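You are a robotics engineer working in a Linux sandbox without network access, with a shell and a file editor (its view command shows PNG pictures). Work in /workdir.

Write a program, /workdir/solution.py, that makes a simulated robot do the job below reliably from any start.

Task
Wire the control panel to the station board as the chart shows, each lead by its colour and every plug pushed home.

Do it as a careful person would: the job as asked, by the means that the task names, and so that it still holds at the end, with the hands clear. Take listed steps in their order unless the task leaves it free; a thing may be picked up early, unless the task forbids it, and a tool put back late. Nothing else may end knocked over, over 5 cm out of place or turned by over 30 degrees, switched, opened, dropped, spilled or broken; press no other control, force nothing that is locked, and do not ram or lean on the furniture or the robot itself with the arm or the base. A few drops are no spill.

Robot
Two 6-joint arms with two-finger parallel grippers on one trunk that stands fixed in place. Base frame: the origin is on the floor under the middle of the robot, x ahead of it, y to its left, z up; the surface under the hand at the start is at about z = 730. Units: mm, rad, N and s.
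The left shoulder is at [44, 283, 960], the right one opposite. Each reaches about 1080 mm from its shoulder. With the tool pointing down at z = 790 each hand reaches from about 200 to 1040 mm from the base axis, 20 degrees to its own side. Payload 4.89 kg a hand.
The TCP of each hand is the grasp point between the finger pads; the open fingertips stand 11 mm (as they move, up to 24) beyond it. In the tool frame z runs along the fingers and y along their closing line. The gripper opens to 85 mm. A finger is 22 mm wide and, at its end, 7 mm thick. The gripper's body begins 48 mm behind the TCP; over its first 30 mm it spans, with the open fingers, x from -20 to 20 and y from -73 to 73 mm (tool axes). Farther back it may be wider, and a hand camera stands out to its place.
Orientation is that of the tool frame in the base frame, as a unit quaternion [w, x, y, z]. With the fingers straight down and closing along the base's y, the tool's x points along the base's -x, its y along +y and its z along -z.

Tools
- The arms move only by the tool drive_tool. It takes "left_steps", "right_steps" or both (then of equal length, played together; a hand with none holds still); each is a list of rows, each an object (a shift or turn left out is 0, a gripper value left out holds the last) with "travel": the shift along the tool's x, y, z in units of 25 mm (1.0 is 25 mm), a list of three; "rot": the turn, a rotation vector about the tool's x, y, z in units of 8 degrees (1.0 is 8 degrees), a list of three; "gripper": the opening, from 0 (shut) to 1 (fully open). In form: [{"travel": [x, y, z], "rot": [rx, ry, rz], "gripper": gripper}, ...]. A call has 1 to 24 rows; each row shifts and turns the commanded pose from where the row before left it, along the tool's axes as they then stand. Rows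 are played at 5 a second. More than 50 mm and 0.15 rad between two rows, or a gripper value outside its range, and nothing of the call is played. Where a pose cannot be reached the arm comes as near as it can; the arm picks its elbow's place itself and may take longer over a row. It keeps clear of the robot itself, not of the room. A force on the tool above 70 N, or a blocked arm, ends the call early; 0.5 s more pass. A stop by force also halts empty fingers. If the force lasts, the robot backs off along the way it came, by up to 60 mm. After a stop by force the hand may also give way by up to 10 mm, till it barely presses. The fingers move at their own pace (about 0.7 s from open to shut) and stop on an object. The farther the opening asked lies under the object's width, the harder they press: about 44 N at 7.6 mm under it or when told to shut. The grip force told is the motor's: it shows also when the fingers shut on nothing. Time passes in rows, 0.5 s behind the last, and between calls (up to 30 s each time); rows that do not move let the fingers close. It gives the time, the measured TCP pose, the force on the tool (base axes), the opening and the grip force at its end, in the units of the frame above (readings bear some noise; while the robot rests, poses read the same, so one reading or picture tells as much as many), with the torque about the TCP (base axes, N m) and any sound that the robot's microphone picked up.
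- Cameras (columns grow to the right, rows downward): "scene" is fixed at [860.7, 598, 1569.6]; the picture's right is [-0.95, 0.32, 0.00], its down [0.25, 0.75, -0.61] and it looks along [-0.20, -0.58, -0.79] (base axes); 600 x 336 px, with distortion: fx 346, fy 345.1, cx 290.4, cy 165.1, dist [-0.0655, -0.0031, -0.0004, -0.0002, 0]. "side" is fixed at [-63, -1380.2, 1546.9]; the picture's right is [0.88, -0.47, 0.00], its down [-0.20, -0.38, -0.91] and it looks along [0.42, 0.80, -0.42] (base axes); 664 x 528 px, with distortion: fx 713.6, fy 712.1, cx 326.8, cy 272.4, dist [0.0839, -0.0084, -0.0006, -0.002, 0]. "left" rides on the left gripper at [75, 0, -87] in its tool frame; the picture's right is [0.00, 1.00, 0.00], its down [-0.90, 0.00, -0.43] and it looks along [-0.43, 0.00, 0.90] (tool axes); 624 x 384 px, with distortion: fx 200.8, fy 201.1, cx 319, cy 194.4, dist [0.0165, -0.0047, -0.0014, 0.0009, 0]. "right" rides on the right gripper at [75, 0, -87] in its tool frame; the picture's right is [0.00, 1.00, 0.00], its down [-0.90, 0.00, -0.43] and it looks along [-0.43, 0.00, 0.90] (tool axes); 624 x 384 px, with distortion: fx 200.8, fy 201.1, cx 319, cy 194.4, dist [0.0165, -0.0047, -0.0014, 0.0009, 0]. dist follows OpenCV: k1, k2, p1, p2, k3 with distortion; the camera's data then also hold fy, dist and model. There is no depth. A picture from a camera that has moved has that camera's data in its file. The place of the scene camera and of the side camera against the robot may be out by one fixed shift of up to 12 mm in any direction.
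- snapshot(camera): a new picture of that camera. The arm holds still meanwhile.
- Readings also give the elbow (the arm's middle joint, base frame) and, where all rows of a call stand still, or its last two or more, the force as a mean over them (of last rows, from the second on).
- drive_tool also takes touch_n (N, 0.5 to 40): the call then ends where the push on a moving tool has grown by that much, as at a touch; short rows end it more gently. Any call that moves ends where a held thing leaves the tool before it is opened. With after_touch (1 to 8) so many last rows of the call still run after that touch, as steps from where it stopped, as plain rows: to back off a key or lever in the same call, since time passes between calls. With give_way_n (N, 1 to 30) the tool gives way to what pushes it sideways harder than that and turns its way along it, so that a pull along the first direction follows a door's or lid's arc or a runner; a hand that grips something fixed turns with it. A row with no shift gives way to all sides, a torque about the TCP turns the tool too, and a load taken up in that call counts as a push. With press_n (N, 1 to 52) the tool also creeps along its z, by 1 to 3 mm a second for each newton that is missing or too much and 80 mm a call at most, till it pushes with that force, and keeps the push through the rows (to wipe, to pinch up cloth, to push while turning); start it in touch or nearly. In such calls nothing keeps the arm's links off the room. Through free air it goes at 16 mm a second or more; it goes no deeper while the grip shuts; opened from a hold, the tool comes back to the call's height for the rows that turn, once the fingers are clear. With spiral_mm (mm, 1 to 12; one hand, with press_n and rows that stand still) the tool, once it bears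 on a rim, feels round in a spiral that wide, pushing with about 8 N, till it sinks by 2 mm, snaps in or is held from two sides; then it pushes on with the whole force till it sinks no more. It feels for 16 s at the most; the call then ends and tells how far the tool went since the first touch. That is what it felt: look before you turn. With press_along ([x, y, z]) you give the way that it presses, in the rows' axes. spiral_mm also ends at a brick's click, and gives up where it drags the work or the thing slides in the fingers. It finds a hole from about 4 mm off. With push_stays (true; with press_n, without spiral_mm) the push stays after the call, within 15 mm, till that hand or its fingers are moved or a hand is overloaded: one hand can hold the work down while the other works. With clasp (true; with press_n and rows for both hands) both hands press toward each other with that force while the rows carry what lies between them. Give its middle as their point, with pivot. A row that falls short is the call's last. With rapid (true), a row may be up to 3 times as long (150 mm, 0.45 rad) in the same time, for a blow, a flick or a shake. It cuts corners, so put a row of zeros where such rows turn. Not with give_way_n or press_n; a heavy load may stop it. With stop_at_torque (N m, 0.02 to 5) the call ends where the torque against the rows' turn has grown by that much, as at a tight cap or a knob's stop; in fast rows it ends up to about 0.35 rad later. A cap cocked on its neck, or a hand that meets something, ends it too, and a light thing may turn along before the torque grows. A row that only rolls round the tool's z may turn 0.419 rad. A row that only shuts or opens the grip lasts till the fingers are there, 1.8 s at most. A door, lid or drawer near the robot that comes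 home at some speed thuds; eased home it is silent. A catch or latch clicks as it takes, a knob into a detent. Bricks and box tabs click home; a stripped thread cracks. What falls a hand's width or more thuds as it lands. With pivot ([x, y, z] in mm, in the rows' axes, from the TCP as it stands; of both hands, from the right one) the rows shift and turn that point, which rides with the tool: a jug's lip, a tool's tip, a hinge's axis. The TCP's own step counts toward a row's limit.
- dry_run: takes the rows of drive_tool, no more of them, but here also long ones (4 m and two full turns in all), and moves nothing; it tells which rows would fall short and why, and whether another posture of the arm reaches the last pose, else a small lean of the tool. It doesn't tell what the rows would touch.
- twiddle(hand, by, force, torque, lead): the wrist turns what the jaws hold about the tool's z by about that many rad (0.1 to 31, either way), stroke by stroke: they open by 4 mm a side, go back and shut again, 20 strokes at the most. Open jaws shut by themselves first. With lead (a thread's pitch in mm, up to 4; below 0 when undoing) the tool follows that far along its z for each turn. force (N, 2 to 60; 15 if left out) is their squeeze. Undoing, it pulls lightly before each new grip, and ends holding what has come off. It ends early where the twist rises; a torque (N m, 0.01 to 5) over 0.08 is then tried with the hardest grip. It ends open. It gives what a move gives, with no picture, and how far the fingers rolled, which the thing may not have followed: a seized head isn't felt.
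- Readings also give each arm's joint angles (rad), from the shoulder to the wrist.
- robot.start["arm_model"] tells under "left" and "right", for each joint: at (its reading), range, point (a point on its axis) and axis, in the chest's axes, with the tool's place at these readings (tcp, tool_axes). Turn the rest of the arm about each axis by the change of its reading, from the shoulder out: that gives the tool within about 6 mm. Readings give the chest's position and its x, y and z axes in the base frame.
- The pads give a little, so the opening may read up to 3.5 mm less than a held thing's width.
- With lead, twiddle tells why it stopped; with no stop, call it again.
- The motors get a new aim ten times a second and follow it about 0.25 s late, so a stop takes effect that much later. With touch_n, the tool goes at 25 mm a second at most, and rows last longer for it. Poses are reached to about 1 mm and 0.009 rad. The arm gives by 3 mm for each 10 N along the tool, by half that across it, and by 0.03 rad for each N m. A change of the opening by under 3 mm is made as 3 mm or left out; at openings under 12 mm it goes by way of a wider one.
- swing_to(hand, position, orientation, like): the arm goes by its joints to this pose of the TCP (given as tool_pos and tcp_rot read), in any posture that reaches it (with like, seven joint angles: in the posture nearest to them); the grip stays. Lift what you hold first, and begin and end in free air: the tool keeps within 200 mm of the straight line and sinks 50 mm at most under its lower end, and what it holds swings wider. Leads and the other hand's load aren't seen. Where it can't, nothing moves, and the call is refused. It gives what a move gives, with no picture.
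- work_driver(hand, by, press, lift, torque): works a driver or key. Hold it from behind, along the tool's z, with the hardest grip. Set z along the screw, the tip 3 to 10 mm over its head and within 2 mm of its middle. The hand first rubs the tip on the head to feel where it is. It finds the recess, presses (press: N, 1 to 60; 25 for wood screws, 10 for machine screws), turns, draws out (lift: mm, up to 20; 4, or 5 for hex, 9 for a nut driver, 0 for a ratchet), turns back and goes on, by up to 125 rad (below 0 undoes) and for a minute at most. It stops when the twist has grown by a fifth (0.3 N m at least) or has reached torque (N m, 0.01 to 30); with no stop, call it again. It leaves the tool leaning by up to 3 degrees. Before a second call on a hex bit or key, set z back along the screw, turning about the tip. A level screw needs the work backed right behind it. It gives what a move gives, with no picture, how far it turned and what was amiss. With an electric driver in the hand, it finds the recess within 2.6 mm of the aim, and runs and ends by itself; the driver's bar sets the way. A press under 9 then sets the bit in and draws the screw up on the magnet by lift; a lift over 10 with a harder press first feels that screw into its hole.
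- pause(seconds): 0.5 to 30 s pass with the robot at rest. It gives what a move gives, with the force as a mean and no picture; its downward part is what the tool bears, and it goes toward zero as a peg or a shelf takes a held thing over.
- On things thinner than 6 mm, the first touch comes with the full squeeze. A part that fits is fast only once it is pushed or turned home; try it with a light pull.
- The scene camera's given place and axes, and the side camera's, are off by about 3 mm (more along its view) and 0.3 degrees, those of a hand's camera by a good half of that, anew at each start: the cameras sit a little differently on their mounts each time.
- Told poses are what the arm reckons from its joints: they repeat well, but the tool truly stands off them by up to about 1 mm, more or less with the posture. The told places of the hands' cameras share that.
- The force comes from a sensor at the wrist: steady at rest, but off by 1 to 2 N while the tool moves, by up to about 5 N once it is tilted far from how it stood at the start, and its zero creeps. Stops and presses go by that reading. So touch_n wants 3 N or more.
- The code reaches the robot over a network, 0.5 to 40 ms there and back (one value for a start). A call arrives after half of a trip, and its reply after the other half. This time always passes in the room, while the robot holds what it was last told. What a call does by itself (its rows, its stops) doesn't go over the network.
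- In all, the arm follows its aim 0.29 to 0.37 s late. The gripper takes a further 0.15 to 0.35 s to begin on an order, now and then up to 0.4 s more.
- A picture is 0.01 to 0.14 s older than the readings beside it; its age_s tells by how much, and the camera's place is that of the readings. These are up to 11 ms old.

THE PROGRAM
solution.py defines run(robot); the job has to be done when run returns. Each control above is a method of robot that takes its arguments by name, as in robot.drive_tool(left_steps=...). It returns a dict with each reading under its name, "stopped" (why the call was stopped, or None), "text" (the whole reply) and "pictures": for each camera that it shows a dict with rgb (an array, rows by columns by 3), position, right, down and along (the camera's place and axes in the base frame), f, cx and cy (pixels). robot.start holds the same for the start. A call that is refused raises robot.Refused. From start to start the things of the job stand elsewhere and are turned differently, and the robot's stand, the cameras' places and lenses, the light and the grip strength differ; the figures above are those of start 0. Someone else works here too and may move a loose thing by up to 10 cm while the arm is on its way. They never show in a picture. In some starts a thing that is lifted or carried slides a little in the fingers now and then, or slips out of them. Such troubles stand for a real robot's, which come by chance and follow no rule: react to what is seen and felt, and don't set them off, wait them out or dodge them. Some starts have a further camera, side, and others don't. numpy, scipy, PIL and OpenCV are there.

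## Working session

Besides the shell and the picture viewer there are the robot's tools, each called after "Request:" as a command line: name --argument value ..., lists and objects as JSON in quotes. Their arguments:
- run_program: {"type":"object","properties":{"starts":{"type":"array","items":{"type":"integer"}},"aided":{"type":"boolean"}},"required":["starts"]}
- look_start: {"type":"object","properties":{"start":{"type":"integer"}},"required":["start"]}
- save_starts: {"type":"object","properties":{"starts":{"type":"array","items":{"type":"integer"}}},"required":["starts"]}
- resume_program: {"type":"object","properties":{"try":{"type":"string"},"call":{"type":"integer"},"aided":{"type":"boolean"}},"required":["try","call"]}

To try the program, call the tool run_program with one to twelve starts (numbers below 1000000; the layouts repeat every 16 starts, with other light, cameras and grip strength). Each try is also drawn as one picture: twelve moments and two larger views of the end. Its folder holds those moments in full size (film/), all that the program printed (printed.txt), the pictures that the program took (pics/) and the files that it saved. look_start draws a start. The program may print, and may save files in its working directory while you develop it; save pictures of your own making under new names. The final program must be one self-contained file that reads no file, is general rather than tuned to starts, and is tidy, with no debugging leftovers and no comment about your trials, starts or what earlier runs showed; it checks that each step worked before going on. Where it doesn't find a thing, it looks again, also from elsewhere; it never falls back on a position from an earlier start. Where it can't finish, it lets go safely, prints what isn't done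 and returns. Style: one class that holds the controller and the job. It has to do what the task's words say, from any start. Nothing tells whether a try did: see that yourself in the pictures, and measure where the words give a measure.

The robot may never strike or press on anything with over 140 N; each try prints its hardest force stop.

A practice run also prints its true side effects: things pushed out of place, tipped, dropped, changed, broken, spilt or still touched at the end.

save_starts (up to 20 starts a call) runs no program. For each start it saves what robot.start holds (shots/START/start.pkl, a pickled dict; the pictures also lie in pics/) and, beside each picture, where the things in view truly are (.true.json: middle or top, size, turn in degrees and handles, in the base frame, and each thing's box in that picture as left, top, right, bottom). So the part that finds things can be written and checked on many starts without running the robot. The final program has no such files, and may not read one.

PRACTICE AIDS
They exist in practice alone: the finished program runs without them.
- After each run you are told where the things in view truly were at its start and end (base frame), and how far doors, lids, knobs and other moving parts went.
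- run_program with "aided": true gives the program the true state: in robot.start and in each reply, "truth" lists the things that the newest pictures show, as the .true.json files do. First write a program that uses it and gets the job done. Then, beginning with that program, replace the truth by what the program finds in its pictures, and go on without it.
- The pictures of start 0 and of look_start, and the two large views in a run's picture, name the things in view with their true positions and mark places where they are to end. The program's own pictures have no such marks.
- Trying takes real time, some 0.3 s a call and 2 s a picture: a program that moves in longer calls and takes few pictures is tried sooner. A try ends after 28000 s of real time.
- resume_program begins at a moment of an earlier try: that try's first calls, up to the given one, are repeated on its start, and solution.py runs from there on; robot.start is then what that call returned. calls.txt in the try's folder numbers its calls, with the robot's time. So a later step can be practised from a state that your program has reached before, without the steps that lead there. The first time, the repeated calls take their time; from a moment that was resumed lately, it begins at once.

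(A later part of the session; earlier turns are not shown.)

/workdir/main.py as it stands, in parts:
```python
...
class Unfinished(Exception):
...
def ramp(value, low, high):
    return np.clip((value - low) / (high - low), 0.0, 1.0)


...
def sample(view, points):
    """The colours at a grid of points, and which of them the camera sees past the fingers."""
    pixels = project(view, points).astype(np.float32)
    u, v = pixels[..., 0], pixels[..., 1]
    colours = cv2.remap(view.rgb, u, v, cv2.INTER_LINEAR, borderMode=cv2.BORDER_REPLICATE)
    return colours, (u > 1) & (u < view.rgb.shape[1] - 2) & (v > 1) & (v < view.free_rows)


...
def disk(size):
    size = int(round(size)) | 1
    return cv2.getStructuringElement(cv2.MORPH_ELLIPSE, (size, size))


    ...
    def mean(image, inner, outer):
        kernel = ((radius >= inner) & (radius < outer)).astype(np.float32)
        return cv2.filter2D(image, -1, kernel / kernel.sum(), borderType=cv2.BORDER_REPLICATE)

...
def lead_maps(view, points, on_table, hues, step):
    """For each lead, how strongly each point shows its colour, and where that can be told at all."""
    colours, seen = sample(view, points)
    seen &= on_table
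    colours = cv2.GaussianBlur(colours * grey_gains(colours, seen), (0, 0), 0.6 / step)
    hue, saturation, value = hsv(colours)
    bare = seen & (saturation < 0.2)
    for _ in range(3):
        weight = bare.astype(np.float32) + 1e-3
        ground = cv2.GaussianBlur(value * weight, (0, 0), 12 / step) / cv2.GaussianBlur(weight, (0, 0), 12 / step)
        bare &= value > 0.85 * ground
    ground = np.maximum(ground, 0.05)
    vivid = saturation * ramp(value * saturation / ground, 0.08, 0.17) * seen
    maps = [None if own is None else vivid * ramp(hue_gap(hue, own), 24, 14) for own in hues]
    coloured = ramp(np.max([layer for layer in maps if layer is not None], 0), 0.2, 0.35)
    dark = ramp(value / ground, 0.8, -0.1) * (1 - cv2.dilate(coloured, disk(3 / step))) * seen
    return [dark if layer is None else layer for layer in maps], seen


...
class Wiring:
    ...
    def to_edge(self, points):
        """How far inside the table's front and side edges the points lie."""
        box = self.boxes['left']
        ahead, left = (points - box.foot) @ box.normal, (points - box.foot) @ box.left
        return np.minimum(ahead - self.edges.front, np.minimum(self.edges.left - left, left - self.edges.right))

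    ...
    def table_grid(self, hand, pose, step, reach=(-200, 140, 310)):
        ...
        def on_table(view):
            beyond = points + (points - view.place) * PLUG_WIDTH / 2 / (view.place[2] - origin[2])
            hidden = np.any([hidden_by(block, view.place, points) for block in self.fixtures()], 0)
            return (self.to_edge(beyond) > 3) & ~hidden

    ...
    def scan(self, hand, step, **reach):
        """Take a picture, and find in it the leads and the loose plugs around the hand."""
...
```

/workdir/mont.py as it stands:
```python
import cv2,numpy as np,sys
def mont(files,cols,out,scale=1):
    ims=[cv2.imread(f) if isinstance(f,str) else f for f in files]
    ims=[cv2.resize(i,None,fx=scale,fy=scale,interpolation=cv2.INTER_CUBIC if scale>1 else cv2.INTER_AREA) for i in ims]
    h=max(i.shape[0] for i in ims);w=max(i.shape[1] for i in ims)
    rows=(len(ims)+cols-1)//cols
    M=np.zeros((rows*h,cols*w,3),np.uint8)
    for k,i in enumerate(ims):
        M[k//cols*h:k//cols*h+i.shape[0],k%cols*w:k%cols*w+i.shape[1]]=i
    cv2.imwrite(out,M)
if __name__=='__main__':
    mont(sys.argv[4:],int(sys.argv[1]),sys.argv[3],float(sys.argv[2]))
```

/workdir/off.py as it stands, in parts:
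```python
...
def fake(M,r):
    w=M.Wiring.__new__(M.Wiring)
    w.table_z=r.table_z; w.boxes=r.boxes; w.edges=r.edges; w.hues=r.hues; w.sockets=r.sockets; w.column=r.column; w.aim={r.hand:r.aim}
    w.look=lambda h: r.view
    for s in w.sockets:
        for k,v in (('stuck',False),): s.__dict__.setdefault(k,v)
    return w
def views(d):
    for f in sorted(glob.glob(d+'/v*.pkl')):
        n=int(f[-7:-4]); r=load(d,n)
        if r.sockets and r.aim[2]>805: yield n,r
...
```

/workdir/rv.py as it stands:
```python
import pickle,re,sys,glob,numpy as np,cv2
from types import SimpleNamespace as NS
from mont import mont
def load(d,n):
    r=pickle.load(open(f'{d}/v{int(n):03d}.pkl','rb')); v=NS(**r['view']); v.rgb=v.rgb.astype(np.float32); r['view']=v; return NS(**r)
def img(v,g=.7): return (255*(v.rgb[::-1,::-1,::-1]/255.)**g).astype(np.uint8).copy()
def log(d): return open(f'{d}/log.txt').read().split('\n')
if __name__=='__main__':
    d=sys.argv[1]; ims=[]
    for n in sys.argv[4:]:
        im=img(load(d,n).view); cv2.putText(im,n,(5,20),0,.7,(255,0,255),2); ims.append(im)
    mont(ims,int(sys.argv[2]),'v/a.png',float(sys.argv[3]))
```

View /workdir/v/a.png

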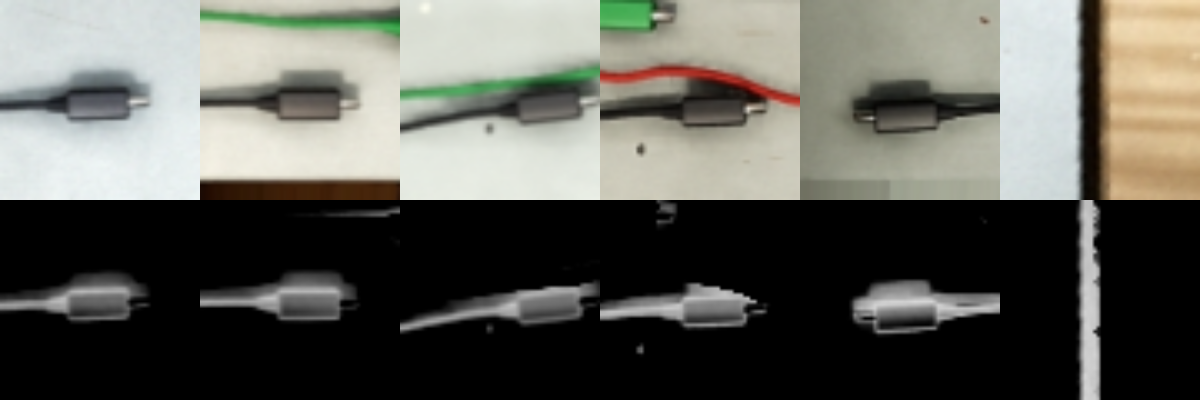

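```bash
cd /workdir && ls runs/012_start47 | grep -v '^v0' ; cat > b2.py <<'E'
import sys,re,glob,importlib,numpy as np, off
from rv import log
from multiprocessing import Pool
M=importlib.import_module(sys.argv[1])
def job(d):
    grips=[];cur=None
    for l in log(d):
        m=re.search(r'WIRE (\w+)',l)
        if m: cur=m[1]
        m=re.search(r'GRIP \[([-\d.]+), ([-\d.]+)',l)
        if m and cur=='black': grips.append((float(m[1]),float(m[2])))
    out=[]
    for n,r in off.views(d):
        k=r.hues.index(None)
        if all(s.home for s in r.sockets if s.lead==k): continue
        for s in r.sockets:
            if s.lead!=k: s.lead=-1
        sc=off.scan(M,r)
        need=r.aim[2]>900 and not [s for s in r.sockets if s.lead==k and s.hand==r.hand][0].home
        out.append((d[-2:],n,r.hand[0],r.aim[2]>900,need,[(np.round(p.place[:2],1),round(np.degrees(p.yaw),1),round(p.misfit,2)) for p in sc.plugs]))
    return out
if __name__=='__main__':
    import pickle
    with Pool(2) as p: res=sum(p.map(job,sorted(glob.glob('runs/01[12]_start*'))),[])
    pickle.dump(res,open(sys.argv[1]+'.res','wb'))
    best=[r[5][0][2] if r[5] else 1 for r in res if r[4]]
    print('needed',len(best),'pct',np.percentile(best,[50,75,90,95,99,100]))
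    print('high:',[(r[0],r[1],r[5][0][2] if r[5] else None) for r in res if r[4] and (not r[5] or r[5][0][2]>.25)])
    print('extra lookout:',[(r[0],r[1],[(x[0].astype(int).tolist(),x[2]) for x in r[5][int(r[4]):]]) for r in res if r[3] and len(r[5])>int(r[4])])
    print('hover:',[(r[0],r[1],[x[2] for x in r[5]]) for r in res if not r[3] and r[5] and max(x[2] for x in r[5])>.15])
E
cp main.py m0.py; python - <<'E'
s=open('/workdir/main.py').read()
s=s.replace("""    dark = ramp(value / ground, 0.8, -0.1) * (1 - cv2.dilate(coloured, disk(3 / step))) * seen
""","""    dark = ramp(value / ground, 0.8, -0.1) * (1 - cv2.dilate(coloured, disk(3 / step))) * seen
    dark = cv2.morphologyEx(dark, cv2.MORPH_CLOSE, disk(12 / step)) * (value < 0.8 * ground)
""").replace("self.to_edge(beyond) > 3","self.to_edge(beyond) > 10")
open('/workdir/m1.py','w').write(s)
E
export OMP_NUM_THREADS=1; time python b2.py m0; python b2.py m1
```

```text
calls.txt
film
film.png
log.txt
pics
printed.txt
solution.py
needed 295 pct [0.1        0.23999999 0.30600001 0.33000001 0.37       0.38999999]
high: [('32', 9, np.float32(0.3)), ('32', 13, np.float32(0.3)), ('32', 17, np.float32(0.3)), ('32', 21, np.float32(0.31)), ('32', 25, np.float32(0.26)), ('32', 29, np.float32(0.3)), ('32', 33, np.float32(0.27)), ('36', 38, np.float32(0.35)), ('36', 42, np.float32(0.26)), ('37', 10, np.float32(0.33)), ('37', 14, np.float32(0.33)), ('37', 18, np.float32(0.34)), ('37', 22, np.float32(0.32)), ('37', 26, np.float32(0.34)), ('37', 30, np.float32(0.33)), ('37', 33, np.float32(0.33)), ('37', 37, np.float32(0.38)), ('37', 41, np.float32(0.39)), ('37', 44, np.float32(0.37)), ('37', 48, np.float32(0.28)), ('38', 10, np.float32(0.27)), ('38', 14, np.float32(0.28)), ('38', 18, np.float32(0.26)), ('38', 21, np.float32(0.31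)), ('38', 25, np.float32(0.3)), ('38', 28, np.float32(0.29)), ('38', 32, np.float32(0.27)), ('38', 36, np.float32(0.31)), ('38', 40, np.float32(0.31)), ('38', 44, np.float32(0.33)), ('39', 10, np.float32(0.3)), ('39', 14, np.float32(0.28)), ('39', 18, np.float32(0.29)), ('39', 22, np.float32(0.28)), ('39', 26, np.float32(0.31)), ('39', 45, np.float32(0.37)), ('41', 35, np.float32(0.26)), ('41', 39, np.float32(0.33)), ('41', 43, np.float32(0.34)), ('42', 14, np.float32(0.27)), ('42', 18, np.float32(0.26)), ('42', 46, np.float32(0.33)), ('43', 10, np.float32(0.26)), ('43', 14, np.float32(0.27)), ('43', 17, np.float32(0.28)), ('43', 20, np.float32(0.27)), ('44', 11, np.float32(0.32)), ('44', 15, np.float32(0.32)), ('44', 19, np.float32(0.35)), ('44', 23, np.float32(0.35)), ('46', 18, np.float32(0.3)), ('46', 22, np.float32(0.29)), ('46', 34, np.float32(0.26)), ('47', 14, np.float32(0.33)), ('47', 22, np.float32(0.26)), ('47', 26, np.float32(0.34)), ('47', 30, np.float32(0.28)), ('47', 38, np.float32(0.33)), ('47', 42, np.float32(0.28)), ('47', 46, np.float32(0.29)), ('47', 51, np.float32(0.32)), ('47', 54, np.float32(0.36))]
extra lookout: [('33', 14, [([553, 444], np.float32(0.42))]), ('33', 22, [([553, 444], np.float32(0.42))]), ('33', 26, [([553, 449], np.float32(0.4))]), ('40', 9, [([586, 395], np.float32(0.42))]), ('40', 12, [([586, 398], np.float32(0.42))]), ('40', 28, [([586, 401], np.float32(0.4))]), ('40', 32, [([586, 409], np.float32(0.37))]), ('40', 36, [([586, 401], np.float32(0.4))]), ('40', 45, [([797, 35], np.float32(0.38))]), ('45', 14, [([613, 426], np.float32(0.35))]), ('45', 18, [([605, 324], np.float32(0.35))]), ('45', 21, [([605, 325], np.float32(0.31))]), ('45', 24, [([604, 325], np.float32(0.41))]), ('47', 10, [([583, -376], np.float32(0.25)), ([547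, -376], np.float32(0.38)), ([516, -210], np.float32(0.39))]), ('47', 14, [([574, -376], np.float32(0.33)), ([516, -210], np.float32(0.41))]), ('47', 18, [([547, -376], np.float32(0.35)), ([516, -210], np.float32(0.39))]), ('47', 22, [([522, -376], np.float32(0.32)), ([516, -210], np.float32(0.38))]), ('47', 26, [([572, -376], np.float32(0.34)), ([516, -210], np.float32(0.4))]), ('47', 30, [([513, -376], np.float32(0.32)), ([516, -209], np.float32(0.37))]), ('47', 34, [([581, -375], np.float32(0.3)), ([511, -376], np.float32(0.32))]), ('47', 38, [([549, -376], np.float32(0.34)), ([516, -209], np.float32(0.36))]), ('47', 42, [([552, -376], np.float32(0.34)), ([516, -210], np.float32(0.37))]), ('47', 46, [([516, -210], np.float32(0.38))]), ('47', 51, [([516, -210], np.float32(0.33)), ([545, -376], np.float32(0.39))]), ('47', 54, [([547, -376], np.float32(0.37))]), ('47', 58, [([584, -376], np.float32(0.3)), ([547, -376], np.float32(0.35))])]
hover: [('32', 35, [np.float32(0.05), np.float32(0.27)]), ('34', 11, [np.float32(0.36)]), ('35', 38, [np.float32(0.25)]), ('35', 53, [np.float32(0.09), np.float32(0.39)]), ('36', 31, [np.float32(0.42)]), ('37', 23, [np.float32(0.35)]), ('39', 27, [np.float32(0.3)]), ('39', 42, [np.float32(0.29)]), ('44', 12, [np.float32(0.21), np.float32(0.23)]), ('44', 43, [np.float32(0.3)]), ('45', 12, [np.float32(0.4)]), ('45', 20, [np.float32(0.32)]), ('45', 23, [np.float32(0.35)]), ('45', 53, [np.float32(0.07), np.float32(0.37)]), ('47', 47, [np.float32(0.22), np.float32(0.24)]), ('47', 48, [np.float32(0.23), np.float32(0.23)]), ('47', 49, [np.float32(0.24), np.float32(0.25)]), ('47', 52, [np.float32(0.22), np.float32(0.24)])]
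needed 295 pct [0.07       0.12       0.18000001 0.2        0.2312     0.28999999]
high: [('37', 48, np.float32(0.27)), ('42', 46, np.float32(0.29))]
extra lookout: [('33', 14, [([553, 444], np.float32(0.42))]), ('33', 22, [([553, 445], np.float32(0.41))]), ('33', 26, [([553, 449], np.float32(0.39))]), ('35', 32, [([536, 146], np.float32(0.11))]), ('35', 33, [([536, 136], np.float32(0.18))]), ('37', 48, [([548, 142], np.float32(0.39))]), ('38', 28, [([586, 78], np.float32(0.4))]), ('40', 28, [([586, 406], np.float32(0.36))]), ('40', 32, [([586, 410], np.float32(0.42))]), ('40', 45, [([797, 34], np.float32(0.38))]), ('43', 46, [([558, 96], np.float32(0.36))]), ('45', 10, [([604, 323], np.float32(0.24))]), ('45', 14, [([604, 325], np.float32(0.31))]), ('45', 18, [([604, 323], np.float32(0.25)), ([602, 281], np.float32(0.4))]), ('45', 21, [([604, 324], np.float32(0.22))]), ('45', 24, [([604, 323], np.float32(0.23)), ([602, 281], np.float32(0.4))])]
hover: [('32', 35, [np.float32(0.04), np.float32(0.26)]), ('34', 11, [np.float32(0.38)]), ('35', 38, [np.float32(0.25)]), ('36', 31, [np.float32(0.39)]), ('37', 23, [np.float32(0.28)]), ('39', 27, [np.float32(0.26)]), ('39', 42, [np.float32(0.2)]), ('44', 12, [np.float32(0.2), np.float32(0.24)]), ('44', 43, [np.float32(0.29)]), ('45', 12, [np.float32(0.28), np.float32(0.3)]), ('45', 20, [np.float32(0.3), np.float32(0.37)]), ('45', 23, [np.float32(0.26)]), ('45', 53, [np.float32(0.07), np.float32(0.36)])]
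real	1m3.338s
user	1m58.746s
sys	0m3.871s
```

```bash
cd /workdir && cat > b1.py <<'E'
import sys,importlib, off, numpy as np, cv2,glob
from rv import load
M=importlib.import_module(sys.argv[1])
ims=[]
for d,n,at in eval(sys.argv[2]):
    r=load(glob.glob('runs/01[12]_start%s'%d)[0],n); w=off.fake(M,r); sc=off.scan(M,r)
    k=r.hues.index(None)
    if at is None: at=max([p for p in sc.plugs if p.lead==k],key=lambda p:p.misfit).place[:2]
    i,j=np.unravel_index(np.argmin(np.linalg.norm(sc.points[...,:2]-at,axis=-1)),sc.seen.shape)
    h=int(45/sc.step)
    col,_=M.sample(r.view,sc.points); sl=np.s_[max(i-h,0):i+h,max(j-h,0):j+h]
    a=cv2.resize(col[sl][...,::-1].astype(np.uint8),(150,150)); b=cv2.resize(np.repeat((sc.maps[k][sl]*255).astype(np.uint8)[...,None],3,2),(150,150))
    ims.append(np.vstack([a,b]))
cv2.imwrite('v/a.png',np.hstack(ims))
E
python b1.py m1 "[(35,32,(536,146)),(45,21,(604,324)),(33,26,(553,449)),(40,45,(797,34)),(32,35,None),(39,42,None),(44,12,None),(37,48,(513,-155))]"
```

```text
(no output)
```

View /workdir/v/a.png

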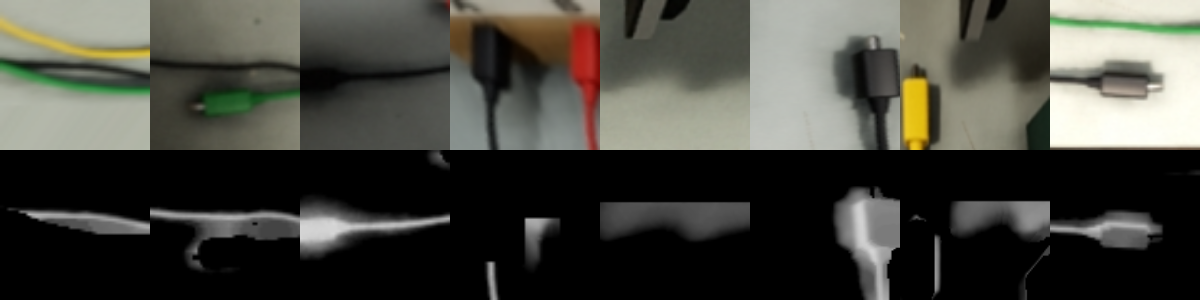

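```bash
cd /workdir && sed -i 's/out.append((d\[-2:\],n,r.hand\[0\],r.aim\[2\]>900,need,\[(np.round(p.place\[:2\],1),round(np.degrees(p.yaw),1),round(p.misfit,2))/out.append((d[-2:],n,r.hand[0],r.aim[2]>900,need,[(np.round(p.place[:2],1),round(np.degrees(p.yaw),1),round(float(p.misfit),2))/' b2.py && python - <<'E'
s=open('/workdir/main.py').read()
s=s.replace("""    dark = ramp(value / ground, 0.8, -0.1) * (1 - cv2.dilate(coloured, disk(3 / step))) * seen
""","""    rim = ramp(value / ground, 0.8, -0.1) * (1 - cv2.dilate(coloured, disk(3 / step))) * seen
    dark = cv2.morphologyEx(rim, cv2.MORPH_CLOSE, disk(14 / step))
    for _ in range(int(20 / step)):
        dark = np.maximum(cv2.erode(dark, disk(3)), rim)
""").replace("self.to_edge(beyond) > 3","self.to_edge(beyond) > 10")
open('/workdir/m2.py','w').write(s)
E
export OMP_NUM_THREADS=1; python b2.py m2
```

```text
needed 295 pct [0.09   0.22   0.28   0.3    0.3306 0.34  ]
high: [('32', 9, 0.29), ('32', 13, 0.29), ('32', 17, 0.3), ('32', 21, 0.29), ('32', 25, 0.27), ('32', 29, 0.31), ('32', 33, 0.29), ('37', 10, 0.32), ('37', 14, 0.27), ('37', 18, 0.28), ('37', 22, 0.27), ('37', 26, 0.28), ('37', 30, 0.27), ('37', 37, 0.34), ('37', 41, 0.3), ('37', 44, 0.34), ('37', 48, 0.27), ('38', 21, 0.27), ('38', 28, 0.31), ('38', 36, 0.31), ('38', 44, 0.29), ('39', 10, 0.27), ('39', 14, 0.26), ('39', 18, 0.27), ('39', 22, 0.3), ('39', 26, 0.29), ('39', 41, 0.26), ('39', 45, 0.33), ('41', 39, 0.31), ('41', 43, 0.31), ('42', 46, 0.3), ('43', 14, 0.27), ('43', 17, 0.28), ('43', 20, 0.27), ('46', 14, 0.26), ('46', 18, 0.32), ('46', 22, 0.28), ('46', 26, 0.26), ('46', 30, 0.26), ('46', 34, 0.26), ('47', 10, 0.28), ('47', 14, 0.28), ('47', 18, 0.26), ('47', 22, 0.28), ('47', 26, 0.29), ('47', 30, 0.29), ('47', 38, 0.29), ('47', 42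, 0.29), ('47', 46, 0.34), ('47', 51, 0.26), ('47', 54, 0.31)]
extra lookout: [('33', 14, [([553, 444], 0.42)]), ('33', 22, [([553, 444], 0.42)]), ('33', 26, [([553, 449], 0.4)]), ('35', 32, [([535, 143], 0.28)]), ('35', 33, [([536, 136], 0.22)]), ('40', 9, [([586, 395], 0.42)]), ('40', 12, [([586, 398], 0.42)]), ('40', 28, [([586, 401], 0.4)]), ('40', 32, [([586, 409], 0.37)]), ('40', 36, [([586, 401], 0.4)]), ('40', 45, [([797, 35], 0.38)]), ('45', 14, [([613, 426], 0.35)]), ('45', 18, [([604, 323], 0.31)]), ('45', 21, [([605, 323], 0.29)]), ('45', 24, [([604, 324], 0.38)])]
hover: [('32', 35, [0.04, 0.27]), ('34', 11, [0.36]), ('35', 38, [0.26]), ('36', 19, [0.21, 0.4]), ('36', 31, [0.42]), ('37', 23, [0.32]), ('39', 27, [0.29]), ('39', 42, [0.23]), ('43', 11, [0.33]), ('44', 12, [0.21, 0.23]), ('44', 43, [0.3]), ('45', 12, [0.3, 0.31]), ('45', 20, [0.36]), ('45', 23, [0.36]), ('45', 53, [0.07, 0.37]), ('47', 23, [0.4, 0.41])]
```

```bash
cd /workdir && python - <<'E'
import pickle,numpy as np
a=pickle.load(open('m0.res','rb')); b=pickle.load(open('m1.res','rb'))
D=[]
for x,y in zip(a,b):
    if not x[3] and x[5] and y[5] and x[5][0][2]<.2:
        p,q=x[5][0],y[5][0]; t=np.radians(p[1]); d=q[0]-p[0]
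        D.append((d@[np.cos(t),np.sin(t)],d@[-np.sin(t),np.cos(t)],q[1]-p[1],p[2],q[2]))
D=np.array(D); print(len(D)); print(np.round(D.mean(0),2),np.round(D.std(0),2),np.round(np.abs(D).max(0),2))
E
```

```text
39
[-0.04  0.    0.01  0.05  0.04] [0.8  0.08 0.18 0.02 0.02] [4.86 0.39 0.7  0.1  0.11]
```

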